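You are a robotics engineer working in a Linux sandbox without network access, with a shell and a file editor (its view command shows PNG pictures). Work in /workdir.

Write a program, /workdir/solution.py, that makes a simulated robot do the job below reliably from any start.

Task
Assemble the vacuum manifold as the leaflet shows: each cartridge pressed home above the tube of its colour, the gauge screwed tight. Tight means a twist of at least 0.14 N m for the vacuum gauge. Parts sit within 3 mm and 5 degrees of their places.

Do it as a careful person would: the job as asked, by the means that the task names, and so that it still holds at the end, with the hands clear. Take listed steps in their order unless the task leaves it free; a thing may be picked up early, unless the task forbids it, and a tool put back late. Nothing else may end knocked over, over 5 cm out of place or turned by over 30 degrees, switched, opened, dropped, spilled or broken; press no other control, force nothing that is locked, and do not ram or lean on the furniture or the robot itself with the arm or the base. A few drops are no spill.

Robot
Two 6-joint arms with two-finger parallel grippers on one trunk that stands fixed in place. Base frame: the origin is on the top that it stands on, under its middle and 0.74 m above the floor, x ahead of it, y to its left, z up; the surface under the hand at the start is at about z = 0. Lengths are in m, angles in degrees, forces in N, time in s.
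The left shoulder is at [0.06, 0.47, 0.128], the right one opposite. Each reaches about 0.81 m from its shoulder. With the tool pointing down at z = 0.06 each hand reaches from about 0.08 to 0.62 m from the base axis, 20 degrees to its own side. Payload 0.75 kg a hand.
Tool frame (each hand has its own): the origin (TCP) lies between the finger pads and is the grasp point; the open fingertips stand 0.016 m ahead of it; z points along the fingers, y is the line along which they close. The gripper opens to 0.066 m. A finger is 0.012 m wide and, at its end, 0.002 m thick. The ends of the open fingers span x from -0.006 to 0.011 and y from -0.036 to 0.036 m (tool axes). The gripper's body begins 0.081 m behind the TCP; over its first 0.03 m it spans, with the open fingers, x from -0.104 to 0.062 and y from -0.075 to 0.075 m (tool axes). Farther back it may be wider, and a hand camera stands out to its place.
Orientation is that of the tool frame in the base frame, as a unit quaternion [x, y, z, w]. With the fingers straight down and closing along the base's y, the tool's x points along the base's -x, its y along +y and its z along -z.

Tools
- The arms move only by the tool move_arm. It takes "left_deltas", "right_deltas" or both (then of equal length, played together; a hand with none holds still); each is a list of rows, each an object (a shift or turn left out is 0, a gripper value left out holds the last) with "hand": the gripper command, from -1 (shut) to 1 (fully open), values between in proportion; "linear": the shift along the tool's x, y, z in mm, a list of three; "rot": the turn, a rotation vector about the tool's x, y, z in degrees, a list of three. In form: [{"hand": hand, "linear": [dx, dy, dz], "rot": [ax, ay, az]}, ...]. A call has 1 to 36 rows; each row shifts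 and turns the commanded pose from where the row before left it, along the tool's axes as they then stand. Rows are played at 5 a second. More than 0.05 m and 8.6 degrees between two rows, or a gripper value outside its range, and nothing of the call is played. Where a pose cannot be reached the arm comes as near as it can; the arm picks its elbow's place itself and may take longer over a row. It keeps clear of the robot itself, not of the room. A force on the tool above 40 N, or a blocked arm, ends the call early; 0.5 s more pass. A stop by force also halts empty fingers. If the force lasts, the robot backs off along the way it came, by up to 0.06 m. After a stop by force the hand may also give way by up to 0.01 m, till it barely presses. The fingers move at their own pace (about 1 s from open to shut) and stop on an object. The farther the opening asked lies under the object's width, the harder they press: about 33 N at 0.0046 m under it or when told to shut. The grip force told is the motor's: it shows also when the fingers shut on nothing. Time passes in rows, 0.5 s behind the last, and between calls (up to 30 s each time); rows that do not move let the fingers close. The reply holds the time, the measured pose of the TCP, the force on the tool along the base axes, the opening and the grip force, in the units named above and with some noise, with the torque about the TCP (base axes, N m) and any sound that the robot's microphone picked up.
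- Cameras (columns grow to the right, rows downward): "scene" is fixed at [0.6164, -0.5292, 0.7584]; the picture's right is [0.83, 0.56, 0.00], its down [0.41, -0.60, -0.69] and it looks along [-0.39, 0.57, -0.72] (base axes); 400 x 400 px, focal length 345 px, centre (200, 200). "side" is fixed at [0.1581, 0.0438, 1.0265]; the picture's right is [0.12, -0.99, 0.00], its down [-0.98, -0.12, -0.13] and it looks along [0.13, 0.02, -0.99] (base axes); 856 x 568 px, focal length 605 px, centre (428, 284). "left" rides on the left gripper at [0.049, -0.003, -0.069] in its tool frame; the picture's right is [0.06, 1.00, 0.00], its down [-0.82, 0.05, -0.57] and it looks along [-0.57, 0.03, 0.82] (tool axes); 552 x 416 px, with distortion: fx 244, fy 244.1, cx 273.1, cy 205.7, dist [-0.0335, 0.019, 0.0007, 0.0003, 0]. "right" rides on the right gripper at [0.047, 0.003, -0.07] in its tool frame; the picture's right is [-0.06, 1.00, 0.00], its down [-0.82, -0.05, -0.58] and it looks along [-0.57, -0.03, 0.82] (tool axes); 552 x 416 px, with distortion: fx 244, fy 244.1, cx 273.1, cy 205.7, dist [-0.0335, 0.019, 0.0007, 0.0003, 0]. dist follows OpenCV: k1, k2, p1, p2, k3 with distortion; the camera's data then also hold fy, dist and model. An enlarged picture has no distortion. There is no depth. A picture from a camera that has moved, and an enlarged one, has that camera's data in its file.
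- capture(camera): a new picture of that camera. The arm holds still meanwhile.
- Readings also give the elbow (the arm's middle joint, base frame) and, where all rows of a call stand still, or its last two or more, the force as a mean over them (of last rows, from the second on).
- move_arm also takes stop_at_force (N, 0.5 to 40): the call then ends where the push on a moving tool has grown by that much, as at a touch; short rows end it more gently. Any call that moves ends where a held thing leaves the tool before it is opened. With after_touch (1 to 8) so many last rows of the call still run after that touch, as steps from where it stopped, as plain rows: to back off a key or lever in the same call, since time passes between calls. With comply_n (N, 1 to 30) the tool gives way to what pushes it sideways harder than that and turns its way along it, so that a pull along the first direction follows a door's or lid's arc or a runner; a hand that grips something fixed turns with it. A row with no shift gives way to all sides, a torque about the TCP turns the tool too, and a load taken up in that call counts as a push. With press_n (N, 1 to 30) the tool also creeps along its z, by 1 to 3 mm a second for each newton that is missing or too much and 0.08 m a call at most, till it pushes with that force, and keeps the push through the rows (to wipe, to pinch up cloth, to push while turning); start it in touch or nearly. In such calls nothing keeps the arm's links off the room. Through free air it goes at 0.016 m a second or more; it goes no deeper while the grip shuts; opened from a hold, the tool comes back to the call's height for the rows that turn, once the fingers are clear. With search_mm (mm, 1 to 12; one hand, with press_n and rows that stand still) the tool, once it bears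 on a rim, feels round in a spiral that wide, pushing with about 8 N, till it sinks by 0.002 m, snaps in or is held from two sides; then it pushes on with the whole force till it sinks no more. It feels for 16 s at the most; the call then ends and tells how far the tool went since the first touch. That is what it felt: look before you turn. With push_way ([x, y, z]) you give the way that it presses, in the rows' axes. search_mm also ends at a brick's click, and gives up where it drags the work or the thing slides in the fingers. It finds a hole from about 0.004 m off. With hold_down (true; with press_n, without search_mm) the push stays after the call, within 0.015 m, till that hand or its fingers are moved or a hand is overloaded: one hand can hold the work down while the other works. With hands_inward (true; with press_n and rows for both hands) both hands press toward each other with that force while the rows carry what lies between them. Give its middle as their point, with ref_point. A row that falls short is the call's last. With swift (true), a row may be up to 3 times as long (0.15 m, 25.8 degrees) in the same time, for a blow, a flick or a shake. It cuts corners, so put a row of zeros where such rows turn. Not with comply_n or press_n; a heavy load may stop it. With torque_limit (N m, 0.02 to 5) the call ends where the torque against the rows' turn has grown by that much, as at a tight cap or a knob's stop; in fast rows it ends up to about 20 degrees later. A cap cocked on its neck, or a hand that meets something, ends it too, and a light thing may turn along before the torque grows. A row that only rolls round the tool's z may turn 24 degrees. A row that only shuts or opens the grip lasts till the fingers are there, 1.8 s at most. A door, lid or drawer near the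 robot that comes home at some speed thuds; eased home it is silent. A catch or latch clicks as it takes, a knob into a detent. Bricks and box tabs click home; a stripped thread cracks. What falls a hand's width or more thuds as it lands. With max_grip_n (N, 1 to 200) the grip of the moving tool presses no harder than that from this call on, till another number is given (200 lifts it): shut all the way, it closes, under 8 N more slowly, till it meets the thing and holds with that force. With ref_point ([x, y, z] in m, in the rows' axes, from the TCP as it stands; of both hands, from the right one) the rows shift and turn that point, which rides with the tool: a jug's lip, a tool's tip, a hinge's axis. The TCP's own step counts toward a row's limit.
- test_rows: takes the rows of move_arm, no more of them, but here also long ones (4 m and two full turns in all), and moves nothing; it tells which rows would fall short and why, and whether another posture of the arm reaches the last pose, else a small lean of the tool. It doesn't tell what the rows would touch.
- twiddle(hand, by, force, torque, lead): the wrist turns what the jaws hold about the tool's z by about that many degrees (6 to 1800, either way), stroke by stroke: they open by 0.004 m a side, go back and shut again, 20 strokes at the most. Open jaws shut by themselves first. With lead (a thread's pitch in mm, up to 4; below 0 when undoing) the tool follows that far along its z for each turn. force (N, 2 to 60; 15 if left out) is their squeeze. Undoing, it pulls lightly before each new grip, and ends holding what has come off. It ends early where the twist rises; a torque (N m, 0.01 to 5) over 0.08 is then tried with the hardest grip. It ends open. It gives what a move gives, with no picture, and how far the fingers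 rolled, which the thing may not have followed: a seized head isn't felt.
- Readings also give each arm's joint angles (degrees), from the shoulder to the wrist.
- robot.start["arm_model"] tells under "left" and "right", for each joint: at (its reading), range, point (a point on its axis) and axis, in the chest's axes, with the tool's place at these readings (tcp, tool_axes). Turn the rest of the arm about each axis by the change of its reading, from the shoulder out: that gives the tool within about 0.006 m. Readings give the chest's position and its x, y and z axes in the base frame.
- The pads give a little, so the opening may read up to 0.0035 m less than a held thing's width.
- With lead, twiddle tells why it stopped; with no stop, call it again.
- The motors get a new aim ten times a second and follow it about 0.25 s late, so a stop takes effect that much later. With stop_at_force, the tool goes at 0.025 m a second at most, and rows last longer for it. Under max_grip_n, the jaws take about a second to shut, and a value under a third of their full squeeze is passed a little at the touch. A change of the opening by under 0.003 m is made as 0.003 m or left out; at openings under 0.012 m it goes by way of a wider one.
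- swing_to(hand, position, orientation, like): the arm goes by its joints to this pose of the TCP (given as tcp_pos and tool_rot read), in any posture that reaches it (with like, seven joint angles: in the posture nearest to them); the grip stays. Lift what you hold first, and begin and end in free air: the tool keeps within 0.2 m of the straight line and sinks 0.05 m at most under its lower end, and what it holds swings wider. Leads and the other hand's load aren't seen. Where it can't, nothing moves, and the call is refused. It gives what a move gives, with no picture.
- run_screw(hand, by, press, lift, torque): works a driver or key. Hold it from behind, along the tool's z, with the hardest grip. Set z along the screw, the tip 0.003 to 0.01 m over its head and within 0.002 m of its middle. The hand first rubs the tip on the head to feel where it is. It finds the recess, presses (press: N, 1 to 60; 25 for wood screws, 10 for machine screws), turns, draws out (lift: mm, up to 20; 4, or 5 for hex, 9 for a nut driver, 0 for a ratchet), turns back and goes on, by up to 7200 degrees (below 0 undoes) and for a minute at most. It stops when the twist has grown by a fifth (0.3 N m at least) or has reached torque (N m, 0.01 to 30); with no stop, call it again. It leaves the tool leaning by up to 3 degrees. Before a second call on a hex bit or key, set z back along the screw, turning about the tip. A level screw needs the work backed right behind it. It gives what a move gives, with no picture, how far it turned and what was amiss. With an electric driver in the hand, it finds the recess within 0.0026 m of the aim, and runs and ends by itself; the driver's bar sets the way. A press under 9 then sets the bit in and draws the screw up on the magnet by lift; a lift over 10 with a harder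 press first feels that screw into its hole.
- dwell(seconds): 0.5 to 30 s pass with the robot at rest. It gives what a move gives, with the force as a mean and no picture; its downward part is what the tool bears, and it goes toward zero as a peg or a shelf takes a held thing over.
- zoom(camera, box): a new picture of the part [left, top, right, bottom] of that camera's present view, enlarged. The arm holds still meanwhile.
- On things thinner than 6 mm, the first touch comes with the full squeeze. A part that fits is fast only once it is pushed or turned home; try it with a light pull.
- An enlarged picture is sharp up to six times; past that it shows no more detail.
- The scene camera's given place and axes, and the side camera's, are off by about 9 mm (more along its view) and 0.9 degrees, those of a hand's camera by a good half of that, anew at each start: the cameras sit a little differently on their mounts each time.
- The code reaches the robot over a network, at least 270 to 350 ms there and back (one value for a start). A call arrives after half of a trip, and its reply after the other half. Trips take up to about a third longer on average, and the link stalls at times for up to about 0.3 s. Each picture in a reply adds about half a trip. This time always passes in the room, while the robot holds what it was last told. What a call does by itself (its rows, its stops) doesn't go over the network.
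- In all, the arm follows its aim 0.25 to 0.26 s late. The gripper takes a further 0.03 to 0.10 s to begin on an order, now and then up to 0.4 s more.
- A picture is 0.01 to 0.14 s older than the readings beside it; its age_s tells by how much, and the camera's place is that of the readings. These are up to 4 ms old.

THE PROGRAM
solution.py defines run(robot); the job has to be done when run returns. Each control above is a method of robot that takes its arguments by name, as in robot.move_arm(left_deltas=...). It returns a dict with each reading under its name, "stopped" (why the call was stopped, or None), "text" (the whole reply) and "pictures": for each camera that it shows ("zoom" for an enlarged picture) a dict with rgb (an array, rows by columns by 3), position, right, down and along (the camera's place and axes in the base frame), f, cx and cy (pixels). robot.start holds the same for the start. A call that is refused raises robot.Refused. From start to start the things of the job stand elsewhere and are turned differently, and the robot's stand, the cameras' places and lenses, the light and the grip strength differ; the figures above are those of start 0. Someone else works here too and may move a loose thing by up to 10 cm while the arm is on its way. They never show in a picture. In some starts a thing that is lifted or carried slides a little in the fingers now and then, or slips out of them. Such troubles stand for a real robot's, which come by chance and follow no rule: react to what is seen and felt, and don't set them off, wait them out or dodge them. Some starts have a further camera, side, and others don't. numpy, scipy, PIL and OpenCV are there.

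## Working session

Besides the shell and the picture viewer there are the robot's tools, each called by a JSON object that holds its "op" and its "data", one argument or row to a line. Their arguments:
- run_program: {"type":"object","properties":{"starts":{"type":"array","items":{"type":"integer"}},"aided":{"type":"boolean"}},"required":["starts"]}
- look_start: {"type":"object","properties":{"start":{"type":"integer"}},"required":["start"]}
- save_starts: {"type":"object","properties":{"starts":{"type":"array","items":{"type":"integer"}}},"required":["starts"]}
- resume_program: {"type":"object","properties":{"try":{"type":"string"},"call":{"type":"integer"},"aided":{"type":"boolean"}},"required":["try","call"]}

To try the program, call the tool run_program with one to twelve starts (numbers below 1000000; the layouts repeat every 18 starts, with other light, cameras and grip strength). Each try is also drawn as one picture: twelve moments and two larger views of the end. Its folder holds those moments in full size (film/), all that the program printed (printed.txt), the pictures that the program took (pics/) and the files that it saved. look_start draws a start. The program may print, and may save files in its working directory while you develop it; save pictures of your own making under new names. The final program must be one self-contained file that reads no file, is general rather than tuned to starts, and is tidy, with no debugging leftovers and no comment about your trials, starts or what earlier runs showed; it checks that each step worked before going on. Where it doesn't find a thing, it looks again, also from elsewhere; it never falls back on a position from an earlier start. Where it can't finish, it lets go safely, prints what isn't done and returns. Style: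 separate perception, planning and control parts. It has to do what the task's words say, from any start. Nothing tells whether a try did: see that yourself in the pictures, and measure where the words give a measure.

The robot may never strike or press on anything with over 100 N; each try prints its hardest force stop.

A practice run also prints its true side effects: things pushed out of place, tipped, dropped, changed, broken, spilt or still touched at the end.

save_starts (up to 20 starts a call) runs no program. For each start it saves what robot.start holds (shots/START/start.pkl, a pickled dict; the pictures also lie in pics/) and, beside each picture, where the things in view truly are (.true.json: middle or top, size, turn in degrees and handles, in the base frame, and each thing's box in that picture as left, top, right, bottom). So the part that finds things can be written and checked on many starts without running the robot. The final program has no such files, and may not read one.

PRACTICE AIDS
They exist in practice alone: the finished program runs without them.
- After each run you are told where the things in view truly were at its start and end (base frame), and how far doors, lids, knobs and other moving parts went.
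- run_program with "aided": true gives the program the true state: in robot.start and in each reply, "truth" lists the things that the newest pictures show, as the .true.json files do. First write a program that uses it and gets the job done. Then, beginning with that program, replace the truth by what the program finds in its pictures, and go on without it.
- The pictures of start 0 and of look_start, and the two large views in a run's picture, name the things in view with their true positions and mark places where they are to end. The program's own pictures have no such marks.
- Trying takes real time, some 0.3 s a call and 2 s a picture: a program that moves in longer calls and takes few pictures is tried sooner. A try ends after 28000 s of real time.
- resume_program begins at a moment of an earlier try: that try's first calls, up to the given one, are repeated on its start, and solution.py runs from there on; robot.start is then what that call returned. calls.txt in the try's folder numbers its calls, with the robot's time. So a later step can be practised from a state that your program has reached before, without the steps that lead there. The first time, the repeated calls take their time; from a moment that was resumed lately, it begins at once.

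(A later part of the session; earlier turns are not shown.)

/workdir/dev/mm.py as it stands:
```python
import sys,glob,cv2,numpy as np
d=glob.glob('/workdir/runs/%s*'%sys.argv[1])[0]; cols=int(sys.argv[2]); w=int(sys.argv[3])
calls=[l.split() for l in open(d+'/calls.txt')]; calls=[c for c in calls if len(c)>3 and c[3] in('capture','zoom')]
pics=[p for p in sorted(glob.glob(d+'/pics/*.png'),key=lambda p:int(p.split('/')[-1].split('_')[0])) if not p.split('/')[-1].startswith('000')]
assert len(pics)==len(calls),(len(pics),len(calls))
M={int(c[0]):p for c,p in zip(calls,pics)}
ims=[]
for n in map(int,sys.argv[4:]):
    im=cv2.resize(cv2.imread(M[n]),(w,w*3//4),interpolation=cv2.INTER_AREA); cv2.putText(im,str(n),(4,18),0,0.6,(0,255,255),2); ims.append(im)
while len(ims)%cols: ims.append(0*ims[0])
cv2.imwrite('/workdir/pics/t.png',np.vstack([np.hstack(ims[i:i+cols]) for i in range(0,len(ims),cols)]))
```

```bash
cd /workdir; ls src; wc -l src/*; cat src/j_*.py
```

```text
a_geometry.py
b_shapes.py
c_vision.py
d_world.py
e_eyes.py
f_planning.py
g_transfers.py
h_control.py
i_scout.py
j_handling.py
k_job.py
   174 src/a_geometry.py
   219 src/b_shapes.py
   298 src/c_vision.py
   286 src/d_world.py
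   273 src/e_eyes.py
   122 src/f_planning.py
   355 src/g_transfers.py
   185 src/h_control.py
   141 src/i_scout.py
   364 src/j_handling.py
   188 src/k_job.py
  2605 total


# =============================================================================
# Handling: taking a thing, putting it in its place, and screwing it in
# =============================================================================

IN_HAND, SLID_IN_HAND = spread_of((2, 0.4, 2), (0.8, 3, 0.8)), spread_of((7, 1, 7), (5, 12, 2))


class Handling:
    """One hand at work on one thing."""

    def __init__(self, scout, hand, thing):
        self.scout, self.world, self.body = scout, scout.world, scout.body
        self.hand, self.arm, self.thing = hand, scout.body.arms[hand], thing

    def look(self, close=True):
        return self.scout.look(self.hand, self.thing.family(), self.thing.solids() if close else None)

    def approach(self, access, blind=False):
        """Brings the open fingers to just before the thing. False if it does not show on the way."""
        thing, arm = self.thing, self.arm
        self.body.travel(self.hand, self.hand.kinematics.solve(access.tool(thing.pose(), STANDOFF)), access.opening)
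        if not (self.look(close=False).seen or self.look().seen or blind):
            return False
        arm.slide(access.tool(thing.pose(), 22 * MM))
        if not (self.look().seen or blind):
            arm.slide(access.tool(thing.pose(), STANDOFF))
            return False
        return True

    def reach(self, access):
        """Brings the open fingers round the thing. If it does not show, it is first looked at from elsewhere."""
        thing, arm, before = self.thing, self.arm, self.thing.pose()
        if not self.approach(access):
            self.scout.verify(thing.family()[0])
            if not thing.known() or apart(before, thing.pose())[0] > 8 * MM:
                raise Trouble(f"the {thing.name} is not where it was")
            self.approach(access, blind=True)
        arm.settle(access.tool(thing.pose(), 20 * MM), 1.6 * MM, 6 * MM)
        arm.slide(access.tool(thing.pose()), pace=0.2)
        arm.settle(access.tool(thing.pose()), 1.6 * MM, 1.8 * MM)
        if apart(self.hand.pose(), access.tool(thing.pose()))[0] > 4 * MM:
            self.give_up(access, f"the fingers did not get round the {thing.name}")

    def close(self, access, force=200):
        self.arm.grip(0, max_grip_n=force)
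        if not -4 * MM < self.hand.gap - access.grasp.width < 2 * MM:
            self.give_up(access, f"the fingers did not close on the {self.thing.name}")

    def leave(self, access):
        if self.arm.strain.any():
            self.arm.slide(self.hand.pose())
        self.arm.grip(access.opening)
        self.arm.back_off(access.way * STANDOFF)

    def give_up(self, access, reason):
        self.thing.failed_grips.append(access.tool(self.thing.pose()))
        self.leave(access)
        self.thing.loosen(spread_of(4, 3))
        self.scout.verify(self.thing)
        raise Trouble(reason)

    def note_hold(self, access):
        """The thing now rides with this hand. The pads have squared it up along the line on which they close."""
        planned = inverse(turn(EZ * access.spin) @ access.grasp.T)
        off = twist_of(inverse(self.hand.pose()) @ self.thing.pose() @ inverse(planned)) * [1, 0, 1, 0, 1, 0]
        self.thing.put(self.hand, step(off) @ planned, IN_HAND, pivot=PAD)
        self.thing.width = access.grasp.width

    def grasp(self, access):
        self.reach(access)
        self.close(access)
        self.note_hold(access)

    def take(self, access):
        """Grips the thing and lifts it clear."""
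        lift = HOVER + lift_from(Site(self.thing.parent, self.thing.placement.local()))
        self.grasp(access)
        self.arm.back_off(EZ * (lift + 3 * MM))
        self.check_hold()

    def check_hold(self):
        """Sees how the thing sits in the fingers now. It may have slid, or swung about the pads."""
        thing, hand, eyes = self.thing, self.hand, self.scout.eyes
        thing.loosen(IN_HAND)
        held = pose(-PAD) @ thing.placement.local()
        swung = [(hand, Placement(pose(PAD) @ turn(EY * swing * DEG) @ held, SLID_IN_HAND, PAD))
                 for swing in sorted(range(-100, 101, 20), key=abs)]
        if not eyes.choose(eyes.shoot(hand, thing.solids()), thing, [(hand, thing.placement), swung[0]], eyes.GOOD_FIT):
            eyes.choose(eyes.shoot(hand), thing, swung)


class Receiving(Handling):
    """Takes a thing out of the other hand, which holds it from below."""

    def __init__(self, scout, thing, meeting):
        super().__init__(scout, meeting.taking.hand, thing)
        self.meeting, self.giver = meeting, Handling(scout, meeting.giving.hand, thing)

    def run(self):
        self.body.travel(self.giver.hand, self.meeting.postures[0])
        self.giver.check_hold()
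        self.grasp(self.meeting.taking)
        self.giver.leave(self.meeting.giving)
        self.check_hold()

    def approach(self, access, blind=False):
        """Only now does it show which end of the thing is which."""
        thing, eyes = self.thing, self.scout.eyes
        self.body.move(self.hand, self.hand.kinematics.solve(access.tool(thing.pose(), STANDOFF)), access.opening)
        places = [(thing.parent, Placement(thing.placement.local() @ turn(EZ * spin), IN_HAND, PAD))
                  for spin in (0, np.pi)]
        if not eyes.choose(eyes.shoot(self.hand), thing, places, eyes.GOOD_FIT):
            raise Trouble(f"the {thing.name} does not show in the other hand")
        access.spin = np.pi * (thing.placement is places[1][1])
        self.arm.slide(access.tool(thing.pose(), 22 * MM))
        self.look()
        return True

    def give_up(self, access, reason):
        self.leave(access)
        raise Trouble(reason)


class Placing(Handling):
    """Puts a held thing on a site. Where the hand's own camera cannot tell well enough how the two
    are lined up, the other hand watches from the side."""

    def __init__(self, scout, thing, site):
        super().__init__(scout, thing.parent, thing)
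        self.site, self.stop = site, Stop(self.world, thing, site, taking=False)
        self.landmarks = [] if site.parent is None else site.parent.family() + [
            other for other in self.world.things if other.known() and site.parent in other.family()[:-1]]
        self.watcher, self.viewpoints = None, []
        self.plan()

    def plan(self):
        self.held = self.thing.placement.local()
        self.access = self.stop.access(self.hand, Grasp(inverse(self.held), self.thing.width))

    def tool(self, height, aim=(0, 0, 0)):
        seat = self.site.pose() @ pose(aim) @ turn(EZ * self.access.spin)
        return shifted(seat @ inverse(self.thing.placement.local()), EZ * height)

    def height(self):
        return self.thing.pose()[2, 3] - self.site.pose()[2, 3]

    def run(self):
        if self.access is None:
            raise Trouble(f"the {self.thing.name} cannot be put in its place as it is held")
        self.hover()
        if self.site.parent:
            self.insert()
        if self.site.snaps:
            self.press()
        else:
            self.lower()
        self.release()

    def press_in_place(self, taking):
        """Finishes with a thing that was gripped where it stood in the site's mouth."""
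        standing = inverse(self.site.pose()) @ self.thing.pose()
        spin = np.arctan2(standing[1, 0], standing[0, 0])
        self.access = Access(self.hand, Grasp(inverse(self.held), self.thing.width), spin, 0, taking.opening,
                             taking.way, 0)
        self.arm.heard = ""
        try:
            self.watch()
            self.observe()
            self.press()
        finally:
            if self.thing.parent is self.hand:
                self.release()

    def hover(self):
        """Carries the thing to above its site, and makes sure that the site is still there."""
        self.body.travel(self.hand, self.hand.kinematics.solve(self.tool(self.stop.lift + 6 * MM)))
        self.keep_plan()
        seen = self.scout.look(self.hand, self.landmarks).seen
        while self.landmarks and not seen.intersection(self.landmarks):
            if len(self.viewpoints) == 3:
                self.landmarks[0].lose()
                raise Trouble(f"the {self.landmarks[0].name} is not where it was")
            seen = self.watch()

    def has_shifted(self):
        held, middle = self.thing.placement.local(), pose(self.thing.middle)
        slid, turned = apart(self.held @ middle, held @ middle)
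        if self.thing.is_round:
            turned = angle_between(self.held[:3, 2], held[:3, 2])
        return slid > 3 * MM or turned > 4 * DEG

    def keep_plan(self):
        """Looks at the hold, and plans anew if it has changed."""
        self.check_hold()
        if self.has_shifted():
            self.arm.back_off(EZ * max(self.stop.lift + 0.015 - self.height(), 0.005))
            self.plan()
            if self.access is None:
                raise Trouble(f"the {self.thing.name} has shifted in the fingers")
            self.body.move(self.hand, self.hand.kinematics.solve(self.tool(self.stop.lift + 6 * MM)))

    def scene(self):
        """The thing where it is, and where it will enter."""
        if self.site.parent and not self.thing.is_round:
            return self.thing.solids() + self.site.parent.solids()
        return self.thing.solids() + self.thing.shape.placed(shifted(self.site.pose(), EZ * (self.site.depth - 0.015)))

    def watch(self):
        """Takes the other hand to a new view from the side. Gives the things that it sees."""
        watcher, kinematics = self.world.other(self.hand), self.hand.kinematics
        postures = [kinematics.solve(T) for T in (self.tool(0), shifted(self.tool(0), self.access.way * STANDOFF))]
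        room = Room(self.world, watcher, self.body.obstacles(watcher),
                    beside=[self.hand.joints()] + [q for q in postures if q is not None])
        own = apply(self.hand.pose(), self.hand.mount.T[:3, 3])
        hidden_by = self.world.solids(*self.landmarks[:1])
        distances, slant = ((0.2, 0.4), 55 * DEG) if self.thing.is_round else ((0.25, 0.45), 45 * DEG)
        _, posture = viewpoint(room, self.scene(), hidden_by, distances, slant, [own, *self.viewpoints], self.scout.rng)
        self.body.move(watcher, posture, FULL_GAP)
        self.watcher = watcher
        self.viewpoints.append(apply(watcher.pose(), watcher.mount.T[:3, 3]))
        return self.scout.look(watcher, [*self.landmarks, self.thing]).seen

    def observe(self):
        """Looks closely with each camera at hand. True if the thing itself was seen."""
        cameras = [self.hand, self.watcher] if self.watcher else [self.hand]
        things = [*self.landmarks, self.thing]
        return any([self.thing in self.scout.look(camera, things, self.scene()).seen for camera in cameras])

    def doubt(self):
        """How uncertain it is where the thing's foot is over its site, at the worst end."""
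        covariance = self.world.expect(self.site.parent.chain(), self.thing.chain())[1]
        swing = 0 if self.thing.is_round else covariance[5, 5] * self.thing.shape.halves.max() ** 2
        return np.sqrt(eigvalsh(covariance[:2, :2])[-1] + swing)

    def insert(self):
        """Tries the mouth lightly until the thing is in it, aiming a little elsewhere after each miss."""
        above, misses = self.site.depth + 7 * MM, []
        while len(misses) < 10:
            aim = next_aim([inverse(self.site.pose()) @ follow(chain)[0] for chain in misses])
            self.line_up(above, aim, views=min(len(misses) // 2 + bool(misses or self.site.snaps), 4))
            self.arm.heard = ""
            self.go_down(max(self.site.depth - 11 * MM, self.access.height), aim)
            self.thing.loosen(IN_HAND)
            if not self.observe():
                self.check_hold()
            if self.is_in():
                return
            misses.append(self.thing.chain())
            self.arm.back_off(EZ * (above + self.thing.slope() - self.height()))
            self.keep_plan()
        raise Trouble(f"the {self.thing.name} does not go in")

    def line_up(self, height, aim, views):
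        """Holds the thing over its site, with at least so many side views, and more while in doubt."""
        if self.height() > height + 15 * MM:
            self.arm.settle(self.tool(self.height()), 2 * MM, 5 * MM)
        self.arm.slide(self.tool(height, aim))
        seen = self.observe()
        if not seen:
            self.keep_plan()
            self.arm.slide(self.tool(height, aim))
            seen = self.observe()
        while len(self.viewpoints) < max(views, 3 * (not seen), int(min(self.doubt() / (0.42 * MM), 2))):
            self.watch()
            seen |= self.observe()
        if not seen:
            raise Trouble(f"the {self.thing.name} does not show in the fingers")
        self.arm.settle(self.tool(height - 2 * MM, aim), 1.1 * MM, 4 * MM)

    def is_in(self):
        return self.height() + self.thing.slope() < 0.98 * self.site.depth - 2 * MM or "snap" in self.arm.heard

    def go_down(self, height, aim=(0, 0, 0)):
        """Lowers the thing to a height; to its seat, till it bears on it."""
        self.arm.slide(self.tool(height, aim), pace=0.2, strain=0)
        if height == 0:
            self.arm.slide(self.tool(0, aim), strain=self.arm.strain_for(-3 * EZ, self.site.pose()[:3, 3]))

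    def lower(self):
        """Lowers the thing in stages to where it is let go, unless it is held up on the way. One miss
        may come from the joints' friction, so each stage is tried twice."""
        way = self.height() - self.access.height
        for height in self.access.height + np.arange(np.ceil((way - 4 * MM) / 0.03))[::-1] * 0.028:
            if not (self.sinks_to(height) or self.sinks_to(height)):
                self.arm.back_off(EZ * (self.stop.lift - self.height()))
                raise Trouble(f"the {self.thing.name} is held up on its way down")

    def sinks_to(self, height):
        self.go_down(height)
        return self.height() < height + 11 * MM

    def press(self):
        """Pushes straight down along the thing, ever harder, until it is heard to snap or seen to be home."""
        for force in (6, 9, 12, 15):
            if "snap" in self.arm.heard or self.height() < 2.5 * MM:
                break
            self.arm.slide(self.tool(0), strain=self.arm.strain_for(-EZ * force, self.site.pose()[:3, 3]))
            self.thing.loosen(IN_HAND)
            self.observe()

    def release(self):
        """Lets go, backs away and sees where the thing has come to rest."""
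        thing, site = self.thing, self.site
        if self.arm.strain.any():
            self.arm.slide(self.tool(self.height()) if site.snaps else self.hand.pose())
        spread = spread_of((2, 2, 3), 2.5) if site.parent else spread_of((4, 4, 0.5), (2, 2, 8))
        thing.put(site.parent, site.local @ turn(EZ * self.access.spin), spread)
        self.leave(self.access)
        if not self.observe():
            self.scout.verify(thing)


class Screwing(Handling):
    """Screws an upright thing in, stroke by stroke, until the twist says that it is tight."""

    PITCH = 1.35 * MM

    def __init__(self, scout, thing, stroke):
        super().__init__(scout, stroke.access.hand, thing)
        self.stroke, self.access = stroke, stroke.access

    def run(self):
        self.reach(self.access)
        turned, tight, snug = 0.0, False, False
        while not tight and turned < 5 * 2 * np.pi:
            self.close(self.access, 200 if snug else 20)
            start = self.hand.pose()
            if snug:
                tight, snug = self.tighten(), False
            else:
                snug = not self.turn(self.stroke.angle, 1.0, torque_limit=0.1)
            angle = abs(rotation_vector(self.hand.pose()[:3, :3] @ start[:3, :3].T)[2])
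            turned += max(angle, 20 * DEG)
            self.arm.grip(self.access.opening, max_grip_n=200)
            sunk = shifted(self.thing.placement.local(), -EZ * self.PITCH * angle / (2 * np.pi))
            self.thing.put(self.thing.parent, sunk, spread_of((0.3, 0.3, 0.6), 0.6))
            if not tight:
                self.turn(-angle, 1.0)
                self.look()
                self.arm.settle(self.access.tool(self.thing.pose()), 1.6 * MM, 2.5 * MM)
        self.leave(self.access)
        self.thing.family()[0].loosen(NUDGED)
        self.look(close=False)
        self.look()
        return tight

    def turn(self, angle, pace, **limits):
        path = self.stroke.path(angle, sink=max(angle, 0) * self.PITCH / (2 * np.pi))
        if path is None:
            self.give_up(self.access, "the stroke is out of reach")
        return self.arm.follow(path, pace, **limits)

    def tighten(self):
        """Turns on bit by bit while the seal gives way. True if the twist has been well above what counts as tight."""
        firm = 0
        for _ in range(14):
            self.turn(2 * DEG, 0.4)
            twist = self.arm.reply[self.hand.name + "_ft_torque"][2]
            firm += twist > 0.19
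            if twist > 0.38 and firm > 1 or firm == 8:
                return True
        return False
```

```bash
cd /workdir; python3 dev/mm.py 054_start149 4 330 47 56 60 65 73 74 85 95 100 106 107 118; cat src/k_job.py
```

```text
# =============================================================================
# The job, in the leaflet's order: rack, tubes, lid, gauge, cartridges
# =============================================================================

COLOUR_NAMES = {RED: "red", YELLOW: "yellow", BLUE: "blue"}


def lying(radius, middle, slope=0.0):
    """A round thing on its side: its axis rises by the slope and is `radius` high at `middle` (mm)."""
    return pose((0, 0, radius * MM), rotation(EY * (90 - slope) * DEG)) @ pose((0, 0, -middle * MM))


def rolled(height, roll):
    return pose((0, 0, height * MM), rotation(EX * roll * DEG))


def at(x, y, z):
    return pose(np.array([x, y, z]) * MM)


# The ways in which a thing can come to rest on the table, the usual one first.
RACK_RESTS = [np.eye(4), rolled(21.5, 90), rolled(21.5, -90), at(0, 0, 72.1) @ turn(EY * -162.1 * DEG)]
LID_RESTS = [np.eye(4), rolled(31.6, 180), rolled(31, 147), rolled(31, -147), rolled(29, 90), rolled(29, -90)]
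GAUGE_RESTS = [lying(3.8, 0, 40), lying(21, 28), lying(0, 38, -90)]


class Job:
    ATTEMPTS = 10

    def __init__(self, robot):
        self.tank, self.stand = Thing("tank", TANK), Thing("stand", STAND)
        self.rack = Thing("rack", RACK, RACK_RESTS, RACK_GRASPS, twins=RACK_TWINS, mark=HANDLE)
        self.lid = Thing("lid", LID, LID_RESTS, LID_GRASPS)
        self.leaflet = Thing("leaflet", LEAFLET, exactness=0.1)
        self.gauge = Thing("gauge", GAUGE, GAUGE_RESTS, GAUGE_GRASPS, is_round=True)
        self.tubes = {colour: Thing(name + " tube", tube_shape(colour), [lying(8, 50)], TUBE_GRASPS, is_round=True)
                      for colour, name in COLOUR_NAMES.items()}
        self.cartridges = {colour: Thing(name + " cartridge", cartridge_shape(colour), [lying(9, 36, 2.6)],
                                         CARTRIDGE_GRASPS, is_round=True) for colour, name in COLOUR_NAMES.items()}
        self.sites = {
            self.rack: Site(self.tank, at(0, 0, 14.3), depth=92 * MM, fall=6 * MM),
            **{self.tubes[c]: Site(self.rack, at(x, 0, 5), depth=41 * MM, fall=24 * MM) for c, x in PLACES.items()},
            self.lid: Site(self.tank, at(0, 0, 100), depth=6 * MM),
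            self.gauge: Site(self.lid, at(SOCKET_X, 0, 26), depth=6 * MM),
            **{self.cartridges[c]: Site(self.lid, at(x, 0, 21.5), depth=9.6 * MM, snaps=True)
               for c, x in PLACES.items()}}
        self.screwed_in = Site(self.lid, at(SOCKET_X, 0, 22))
        self.stand_sites, self.done = {}, []
        self.world = World([Hand(name, robot.start) for name in ("left", "right")], [
            self.lid, self.stand, self.rack, self.tank, *self.cartridges.values(), self.gauge, *self.tubes.values(),
            self.leaflet])
        self.body = Body(robot, self.world)
        self.scout = Scout(Eyes(robot, self.world), self.body)

    def survey(self):
        shots = self.scout.survey([self.lid, self.stand, self.rack, self.tank],
                                  [self.leaflet, *self.cartridges.values()])
        for thing in (self.stand, self.tank, self.rack, self.lid):
            self.locate(thing)
        self.read_stand(shots)

    def read_stand(self, shots):
        """Puts the gauge and the tubes on the stand, the tubes in the order that the pictures support best."""
        slots = [Site(self.stand, at(x, y, 4), depth=28 * MM, fall=10 * MM) for x, y in STAND_SLOTS]
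        bands = [tube_shape(RED)[1:2].placed(slot.pose()) for slot in slots]
        seen = [[self.scout.eyes.hues(shot, band, self.world.solids()) for shot in shots] for band in bands]
        order = max(itertools.permutations(PLACES),
                    key=lambda order: sum(hues[colour] for colour, row in zip(order, seen) for hues in row))
        self.stand_sites = {self.tubes[colour]: slot for colour, slot in zip(order, slots)}
        self.stand_sites[self.gauge] = Site(self.stand, at(75, 0, 21), depth=11 * MM)
        for thing, site in self.stand_sites.items():
            thing.put(self.stand, site.local, spread_of(1.2, 1.5))

    def locate(self, thing):
        """Searches for whatever is lost of a thing and of what it rests on."""
        for member in thing.family():
            if member.placement is None:
                sites = [sites[member] for sites in (self.stand_sites, self.sites) if member in sites]
                self.scout.find(member, sites)

    def relays(self, thing):
        if thing in self.stand_sites and self.stand.known():
            yield self.stand_sites[thing]
        yield from free_sites(self.world, thing, self.scout.rng)

    def put_aside(self, thing):
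        for site in itertools.islice(self.relays(thing), 300):
            placing = Placing(self.scout, thing, site)
            if placing.access and placing.access.cost < 2:
                return placing.run()
        raise Trouble(f"there is no place to put the {thing.name} down")

    def bring(self, thing):
        """Works on a thing until it is seen to sit in its place."""
        site, troubles = self.sites[thing], []
        while len(troubles) < self.ATTEMPTS:
            try:
                self.locate(site.parent)
                self.locate(thing)
                if site.holds(thing):
                    return
                self.transfer(thing, site)
                if not site.holds(thing):
                    troubles.append(f"the {thing.name} does not sit in its place")
            except Trouble as trouble:
                troubles.append(str(trouble))
        raise Trouble(troubles[-1])

    def transfer(self, thing, site):
        """One go at bringing a thing to its site. What may have snapped in is not lifted, lest the lid come along."""
        goal = site
        if not isinstance(thing.parent, Hand):
            plan = plan_transfer(self.world, thing, site, self.relays(thing), self.scout.rng)
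            if plan is None:
                self.scout.verify(thing)
                self.scout.verify(self.tank)
                raise Trouble(f"no hand can bring the {thing.name} to its place")
            _, access, goal = plan
            handling = Handling(self.scout, access.hand, thing)
            if site.snaps and site.is_entered_by(thing):
                handling.grasp(access)
                return Placing(self.scout, thing, site).press_in_place(access)
            handling.take(access)
        try:
            if isinstance(goal, Meeting):
                Receiving(self.scout, thing, goal).run()
                goal = site
            Placing(self.scout, thing, goal).run()
        except Trouble:
            if isinstance(thing.parent, Hand) and self.tank.known():
                self.put_aside(thing)
            raise

    def screw_in_gauge(self):
        reason = "the gauge does not get tight"
        for _ in range(3):
            try:
                self.locate(self.gauge)
                if self.gauge.parent is not self.lid:
                    self.bring(self.gauge)
                stroke = plan_stroke(self.world, self.gauge)
                if stroke and Screwing(self.scout, self.gauge, stroke).run() and self.screwed_in.holds(self.gauge):
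                    return
            except Trouble as trouble:
                reason = str(trouble)
        raise Trouble(reason)

    def assemble(self):
        self.survey()
        for thing in self.sites:
            self.bring(thing)
            if thing is self.gauge:
                self.screw_in_gauge()
            self.done.append(thing)
        self.check_cartridges()

    def check_cartridges(self):
        """A last look, for a cartridge may have been disturbed while its neighbour went in."""
        self.scout.inspect(list(self.cartridges.values()))
        loose = [thing for thing in self.cartridges.values() if not self.sites[thing].holds(thing)]
        self.done = [thing for thing in self.done if thing not in loose]
        for thing in loose:
            self.bring(thing)
            self.done.append(thing)

    def withdraw(self):
        """Puts down whatever is held and takes both hands away."""
        for hand in self.world.hands * 3:
            with contextlib.suppress(Trouble):
                if self.world.held_by(hand):
                    self.put_aside(self.world.held_by(hand))
        for hand in self.world.hands * 2:
            with contextlib.suppress(Trouble):
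                self.body.park(hand)


def run(robot):
    job = Job(robot)
    try:
        job.assemble()
        print("The manifold is assembled.")
    except (Trouble, robot.Refused, np.linalg.LinAlgError) as reason:
        left = ", ".join(thing.name for thing in job.sites if thing not in job.done)
        print(f"Stopped: {reason}. Not done: {left or 'the last check'}.")
    finally:
        job.withdraw()
```

View /workdir/pics/t.png

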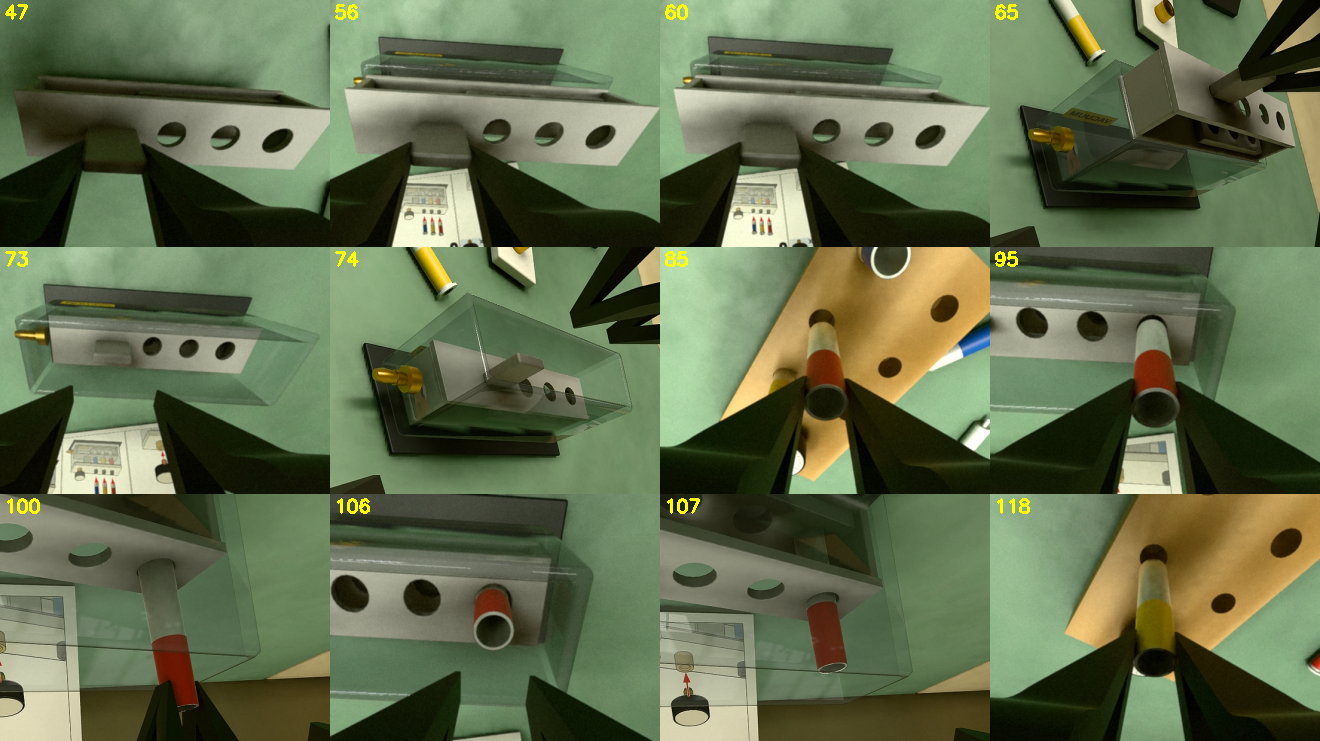

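```bash
cd /workdir; python3 - <<'E'
calls=[l.split() for l in open('runs/054_start149/calls.txt')]
c=[int(x[0]) for x in calls if len(x)>3 and x[3] in('capture','zoom') and int(x[0])>118]
print(len(c)); print(' '.join(map(str,c)))
open('/tmp/sel','w').write(' '.join(map(str,c[::2][:64])))
E
python3 dev/mm.py 054_start149 8 200 $(cat /tmp/sel)
```

```text
121
121 122 125 128 129 130 134 135 141 142 147 149 153 156 157 159 161 167 170 172 176 182 187 192 195 198 201 204 207 210 212 219 220 223 226 228 232 235 236 239 241 242 245 246 250 251 256 258 262 265 266 268 271 272 273 277 278 282 283 288 290 296 302 308 313 319 325 341 342 347 349 353 356 357 359 362 363 364 367 368 370 371 373 374 378 379 384 386 391 394 395 397 400 401 402 406 407 411 412 417 419 423 426 428 432 433 436 437 438 440 441 442 444 447 448 449 452 453 457 458 463
```

View /workdir/pics/t.png

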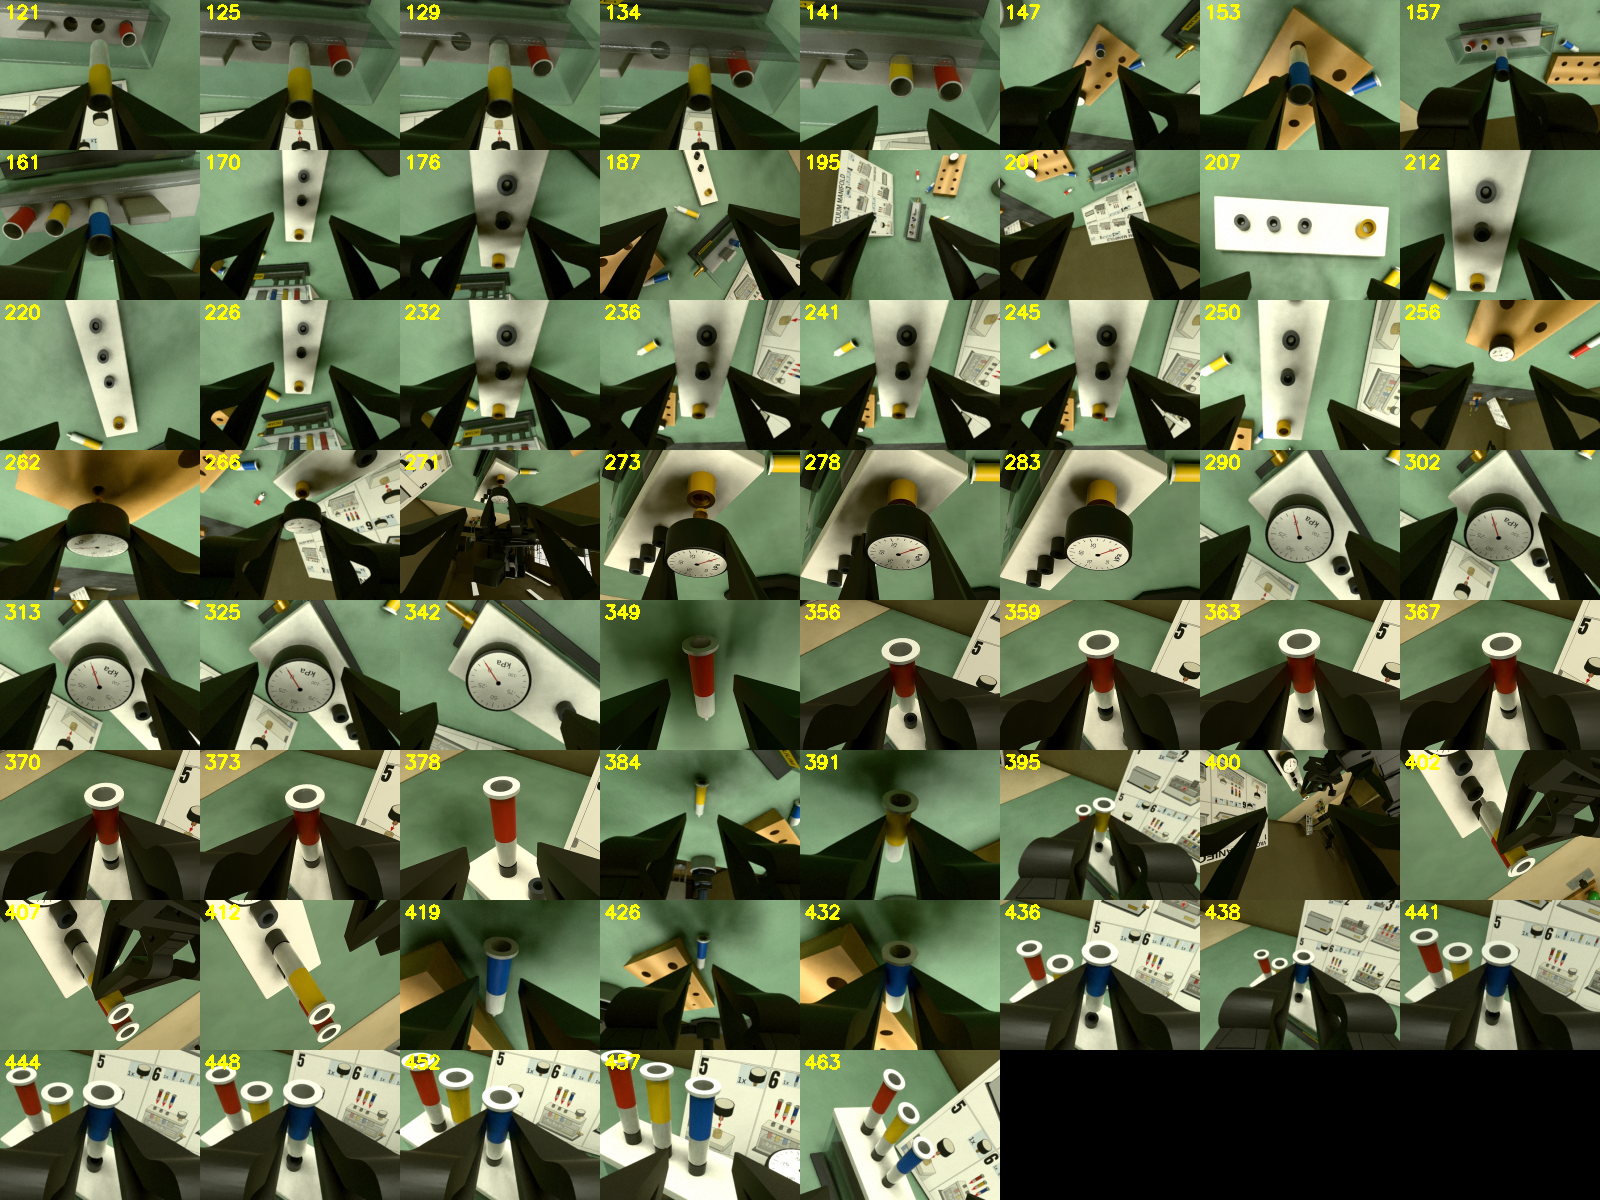

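```bash
cd /workdir; awk '($1>=168 && $1<=234 || $1>=416 && $1<=434) && $4!="test_rows"{printf "%s:%s:%s ", $1,$2,$4}' runs/054_start149/calls.txt; python3 dev/mm.py 054_start149 5 300 170 172 176 182 187 192 204 207 210 212 219 220 226 228 232 417 419 423 426 428
```

```text
169:323.7:move_arm 170:324.0:capture 171:326.5:move_arm 172:326.9:zoom 173:329.6:move_arm 174:331.4:move_arm 175:333.7:move_arm 176:334.0:capture 178:337.4:move_arm 179:339.6:move_arm 181:342.2:move_arm 182:342.6:capture 184:372.2:move_arm 186:378.1:move_arm 187:378.4:capture 189:412.3:move_arm 191:415.9:move_arm 192:416.3:capture 194:448.0:move_arm 195:448.4:capture 197:454.6:move_arm 198:455.0:capture 200:463.9:move_arm 201:464.2:capture 203:472.6:move_arm 204:472.9:capture 206:480.6:move_arm 207:480.9:zoom 209:486.1:move_arm 210:486.4:capture 211:488.9:move_arm 212:489.2:zoom 213:491.7:move_arm 214:493.5:move_arm 215:495.9:move_arm 216:499.1:move_arm 218:501.9:move_arm 219:502.3:capture 220:530.7:zoom 222:535.6:move_arm 223:536.0:zoom 225:541.2:move_arm 226:541.5:capture 227:544.1:move_arm 228:544.4:zoom 229:547.0:move_arm 230:548.8:move_arm 231:551.0:move_arm 232:551.4:capture 234:556.6:move_arm 416:925.0:move_arm 417:925.4:capture 418:927.9:move_arm 419:928.3:zoom 420:930.9:move_arm 422:934.4:move_arm 423:934.7:zoom 425:938.4:move_arm 426:938.7:capture 427:941.2:move_arm 428:941.5:zoom 429:944.1:move_arm 430:945.3:move_arm 431:947.6:move_arm 432:948.0:zoom 433:948.6:capture 
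```

View /workdir/pics/t.png

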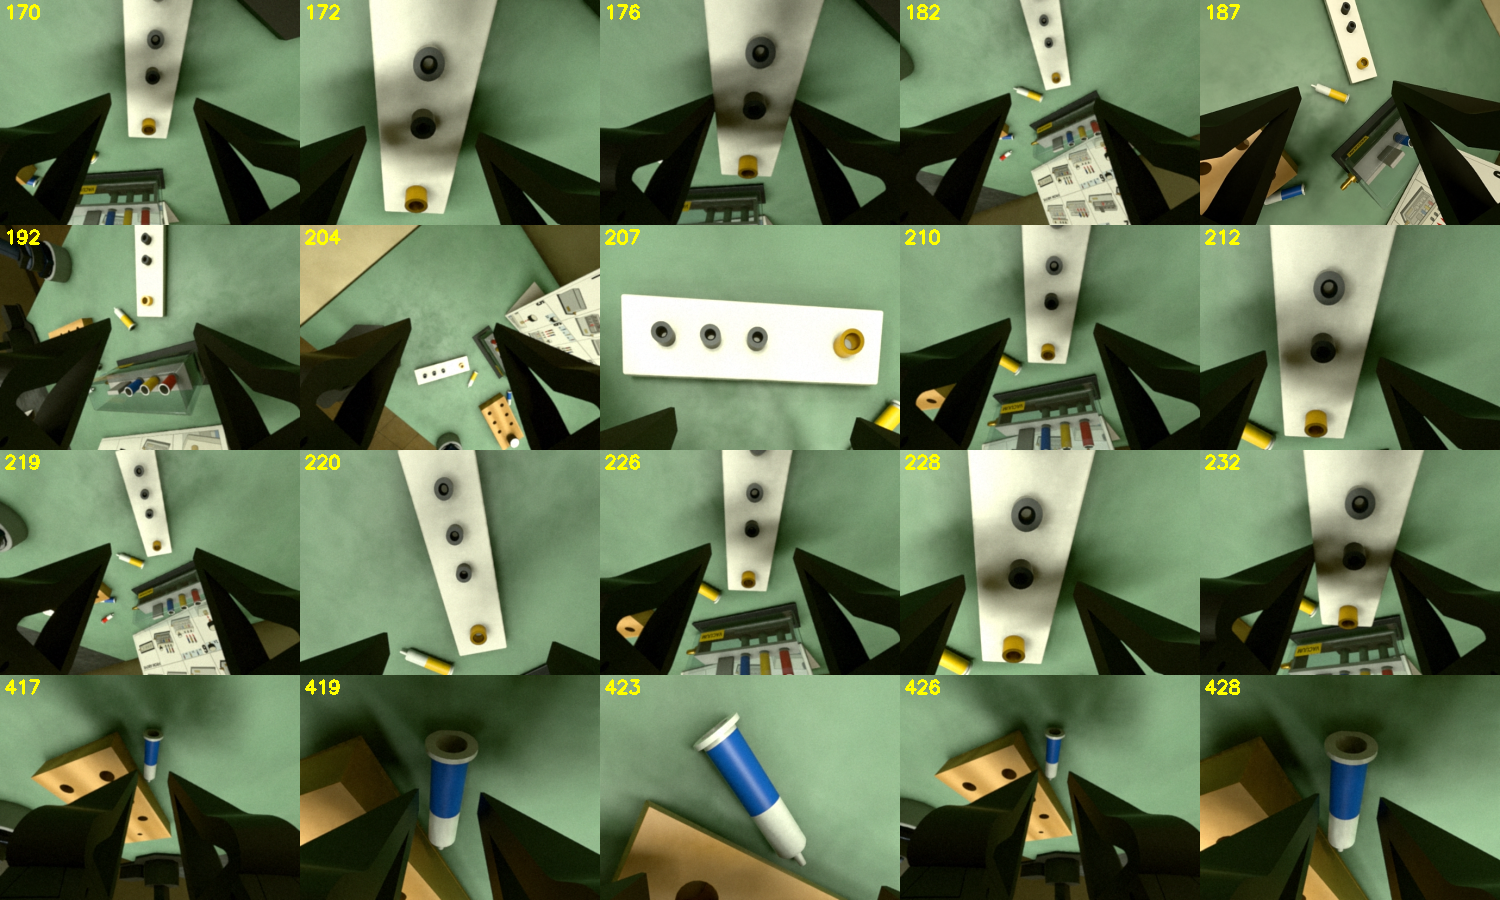

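```bash
cd /workdir; python3 - <<'E'
import glob
for d in sorted(glob.glob('runs/054_start*')):
    calls=[l.split() for l in open(d+'/calls.txt')]
    t=[float(c[1]) for c in calls]
    out=[]
    for i in range(1,len(calls)):
        dt=t[i]-t[i-1]
        if (calls[i][3] in('test_rows','capture','zoom') and dt>4.5): out.append(f"{calls[i][0]}({dt:.0f}s)")
    print(d[-3:],len(calls),' '.join(out))
E
cat runs/054_start146/pics/*_zoom.json | head -c 600; echo; cat src/h_control.py | sed -n 1,185p
```

```text
144 408 36(12s) 71(5s) 137(12s)
145 362 36(14s) 71(8s) 122(9s)
146 399 36(11s) 73(10s) 107(7s) 143(11s)
147 389 36(12s) 72(7s) 122(7s)
148 377 36(18s) 72(5s) 131(6s)
149 465 36(9s) 75(6s) 143(6s) 183(26s) 188(29s) 193(27s) 220(28s)
150 394 36(13s) 72(5s) 122(6s)
151 405 36(16s) 72(5s)
152 376 36(10s) 72(7s) 99(10s) 122(10s)
153 382 36(12s) 72(5s)
154 365 36(10s) 75(6s) 125(8s)
155 387 36(11s) 92(6s) 144(5s)
{"position": [0.316, 0.2811, 0.1763], "right": [-0.4669, 0.8843, 0.0064], "down": [0.7063, 0.3685, 0.6046], "along": [0.5322, 0.2868, -0.7965], "f": 332.0, "cx": 168.9, "cy": 284.6, "age_s": 0.039}{"position": [0.3159, 0.2815, 0.1829], "right": [-0.4791, 0.8775, 0.0186], "down": [0.7063, 0.3729, 0.6017], "along": [0.521, 0.3014, -0.7985], "f": 312.5, "cx": 191.3, "cy": 267.6, "age_s": 0.031}{"position": [0.2165, 0.015, 0.2764], "right": [0.2759, 0.9609, 0.0238], "down": [0.7627, -0.2338, 0.603], "along": [0.585, -0.1482, -0.7975], "f": 312.5, "cx": 191.3, "cy": 268.3, "age_s": 0.03}{"position"


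# =============================================================================
# Control: moving a soft arm with friction in its joints to where it is meant to be
# =============================================================================

class Arm:
    """Each joint's command leads the joint by its friction and, in contact, by a strain. Where the
    arm comes to rest also scatters, so only a part of each miss is put down to the command."""

    STIFFNESS = np.array([43, 215, 190, 10, 37, 10])

    def __init__(self, robot, world, hand):
        self.robot, self.world, self.hand = robot, world, hand
        self.rested_at = hand.posture.reading
        self.lead, self.strain, self.scatter = np.zeros((3, 6))
        self.reply, self.heard = None, ""

    def call(self, **arguments):
        """Moves the arm, takes in the readings, and notices a lost load. False if the move ended early."""
        try:
            self.reply = reply = self.robot.move_arm(**arguments)
        except self.robot.Refused as refusal:
            raise Trouble(f"a move was refused ({refusal})")
        self.heard += str(reply.get("heard", ""))
        for hand in self.world.hands:
            hand.read(tool_pose(reply, hand.name))
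            hand.gap = reply[hand.name + "_finger_gap"]
        loads = filter(None, map(self.world.held_by, self.world.hands))
        lost = next((load for load in loads if load.parent.gap < load.width - 5 * MM), None)
        stopped = reply["stopped"] or "hand out of reach" in reply["text"]
        if stopped or lost:
            self.rested_at = self.hand.posture.reading
            self.lead, self.strain, self.scatter = -self.friction(self.rested_at)[0], np.zeros(6), np.zeros(6)
        if lost:
            lost.lose()
            raise Trouble(f"the {lost.name} slipped out of the fingers")
        return not stopped

    def rows(self, rows, **limits):
        return all(self.call(**{self.hand.name + "_deltas": rows[first:first + 36]}, **limits)
                   for first in range(0, len(rows), 36))

    def can_follow(self, path):
        """Asks the robot whether it would keep clear of itself along a path."""
        picks = np.linspace(0, len(path) - 1, 30).round().astype(int)
        poses = [self.hand.kinematics.forward(self.hand.reading_for(q)) for q in path[picks]]
        rows = [row_between(A, B) for A, B in zip(poses, poses[1:])]
        try:
            return "would fall short" not in self.robot.test_rows(**{self.hand.name + "_deltas": rows})["text"]
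        except self.robot.Refused:
            return False

    def friction(self, q):
        """The middle and half the width of the band in which each joint's command can lie without moving it."""
        load = self.hand.kinematics.gravity(q)[1]
        return (np.array([0, -0.12 * load, 0, 0, 0, 0]) * DEG,
                np.array([0.12, 0.1 + 0.08 * abs(load), 0.3, 0.13, 0.2, 0.12]) * DEG)

    def strain_for(self, force, point):
        """The strain with which the hand exerts this force at a point, and no torque about it."""
        wrench = np.r_[force, np.cross(point - self.hand.pose()[:3, 3], force)]
        return self.hand.kinematics.jacobian(self.hand.joints()).T @ wrench / self.STIFFNESS

    def follow(self, path, pace=1.0, gap=None, strain=None, **limits):
        """Plays a path of joint angles from where the arm is. A move into contact names the strain
        to end with; any other move lets the strain go. False if the move was stopped."""
        kinematics, here = self.hand.kinematics, self.rested_at
        readings = np.array([self.hand.posture.reading] + [self.hand.reading_for(q) for q in self.timed(path, pace)])
        strains = np.linspace(self.strain, np.zeros(6) if strain is None else strain, len(readings))
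        commands = [kinematics.forward(here + self.friction(here)[0] + self.lead + self.strain - self.scatter)]
        self.lead = self.lead + here - readings[0]
        for before, q, self.strain in zip(readings, readings[1:], strains[1:]):
            middle, width = self.friction(q)
            self.lead = np.clip(self.lead + 8 * (q - before), -width, width)
            commands.append(kinematics.forward(q + middle + self.lead + self.strain))
        rows = [row for A, B in zip(commands, commands[1:]) for row in rows_between(A, B)] + [{}, {}]
        if gap is not None:
            rows[0]["hand"] = grip_value(gap)
        self.rested_at, self.scatter = readings[-1], np.zeros(6)
        if not self.rows(rows, **limits):
            return False
        self.rested_at = self.hand.posture.reading
        if strain is None:
            self.scatter = 0.4 * (self.rested_at - readings[-1])
        else:
            self.strain = self.strain + readings[-1] - self.rested_at
        return True

    def timed(self, path, pace):
        """One posture for each row, easing in and out."""
        poses = [self.hand.kinematics.forward(q) for q in path]
        lengths = [max(*(np.array(apart(A, B)) / (0.042, 7.5 * DEG)), np.abs(a - b).max() / (9 * DEG), 1e-6)
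                   for A, B, a, b in zip(poses, poses[1:], path, path[1:])]
        way = np.r_[0, np.cumsum(lengths)]
        count = int(way[-1] / pace) + 3
        speeds = np.minimum(np.minimum(np.arange(count), np.arange(count)[::-1]) + 1, 3)
        marks = way[-1] * np.cumsum(speeds) / speeds.sum()
        return np.column_stack([np.interp(marks, way, joint) for joint in np.transpose(path)])

    def line_to(self, T):
        unwobble = inverse(self.hand.wobble())
        return straight(self.hand, self.hand.pose() @ unwobble, T @ unwobble)

    def slide(self, T, pace=0.4, **options):
        """Moves the tool in a straight line. False if the move was stopped."""
        path = self.line_to(T)
        if path is None:
            raise Trouble("the way is out of reach")
        return self.follow(path, pace, **options)

    def settle(self, T, tolerance, slack):
        """Corrects the tool's place until it is within the tolerance sideways and within the slack in height."""
        for _ in range(3):
            miss, angle = self.hand.pose()[:3, 3] - T[:3, 3], apart(self.hand.pose(), T)[1]
            if np.linalg.norm(miss[:2]) < tolerance and abs(miss[2]) < slack and angle < 1 * DEG:
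                return
            self.slide(T)

    def back_off(self, shift):
        """Shifts the hand in a straight line by this much, or as far as the arm can."""
        for share in (1, 0.8, 0.6, 0.4, 0.2):
            T = shifted(self.hand.pose(), shift * share)
            if self.line_to(T) is not None and self.hand.kinematics.solve(T)[2] > 22 * DEG:
                self.slide(T)
                return

    def grip(self, gap, **limits):
        self.rows([{"hand": grip_value(gap)}], **limits)


class Body:
    """Both arms, of which one at a time travels through free air."""

    def __init__(self, robot, world):
        self.world, self.arms = world, {hand: Arm(robot, world, hand) for hand in world.hands}
        self.keep_out = []

    def park(self, hand):
        if np.abs(hand.joints() - parked(hand)).max() > 5 * DEG:
            self.move(hand, parked(hand))

    def travel(self, hand, goal, gap=None):
        """Takes one arm to a posture, with the other arm out of the way."""
        self.park(self.world.other(hand))
        self.move(hand, goal, gap)

    def obstacles(self, hand):
        load = self.world.held_by(self.world.other(hand))
        return joined([self.world.solids(), *self.keep_out, *([load.solids()] if load else ())])

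    def route(self, room, goal, gap):
        paths = itertools.islice(room.routes(room.hand.joints(), goal, gap), 6)
        return next(filter(self.arms[room.hand].can_follow, paths), None)

    def move(self, hand, goal, gap=None):
        if goal is None:
            raise Trouble(f"the {hand.name} arm does not reach")
        load, widest = self.world.held_by(hand), max(hand.gap, gap or 0)
        room = Room(self.world, hand, self.obstacles(hand), load and load.shape.placed(load.placement.local()),
                    beside=[self.world.other(hand).joints()])
        path = self.route(room, goal, widest)
        if path is None:
            self.arms[hand].back_off(0.06 * EZ)
            path = self.route(room, goal, widest)
        if path is None:
            raise Trouble(f"there is no free way for the {hand.name} arm")
        hand.wobbles = ()
        if not self.arms[hand].follow(path, pace=0.7 if load else 1.0, gap=gap):
            raise Trouble(f"the {hand.name} arm was stopped on its way")


def grip_value(gap):
    return float(np.clip(2 * gap / FULL_GAP - 1, -1, 1))


def row_between(A, B):
    twist = twist_of(inverse(A) @ B)
    return {"linear": (twist[:3] / MM).tolist(), "rot": (twist[3:] / DEG).tolist()}


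def rows_between(A, B):
    count = int(max(np.array(apart(A, B)) / (0.048, 8.3 * DEG))) + 1
    poses = [between(A, B, share) for share in np.linspace(0, 1, count + 1)]
    return [row_between(a, b) for a, b in zip(poses, poses[1:])]
```

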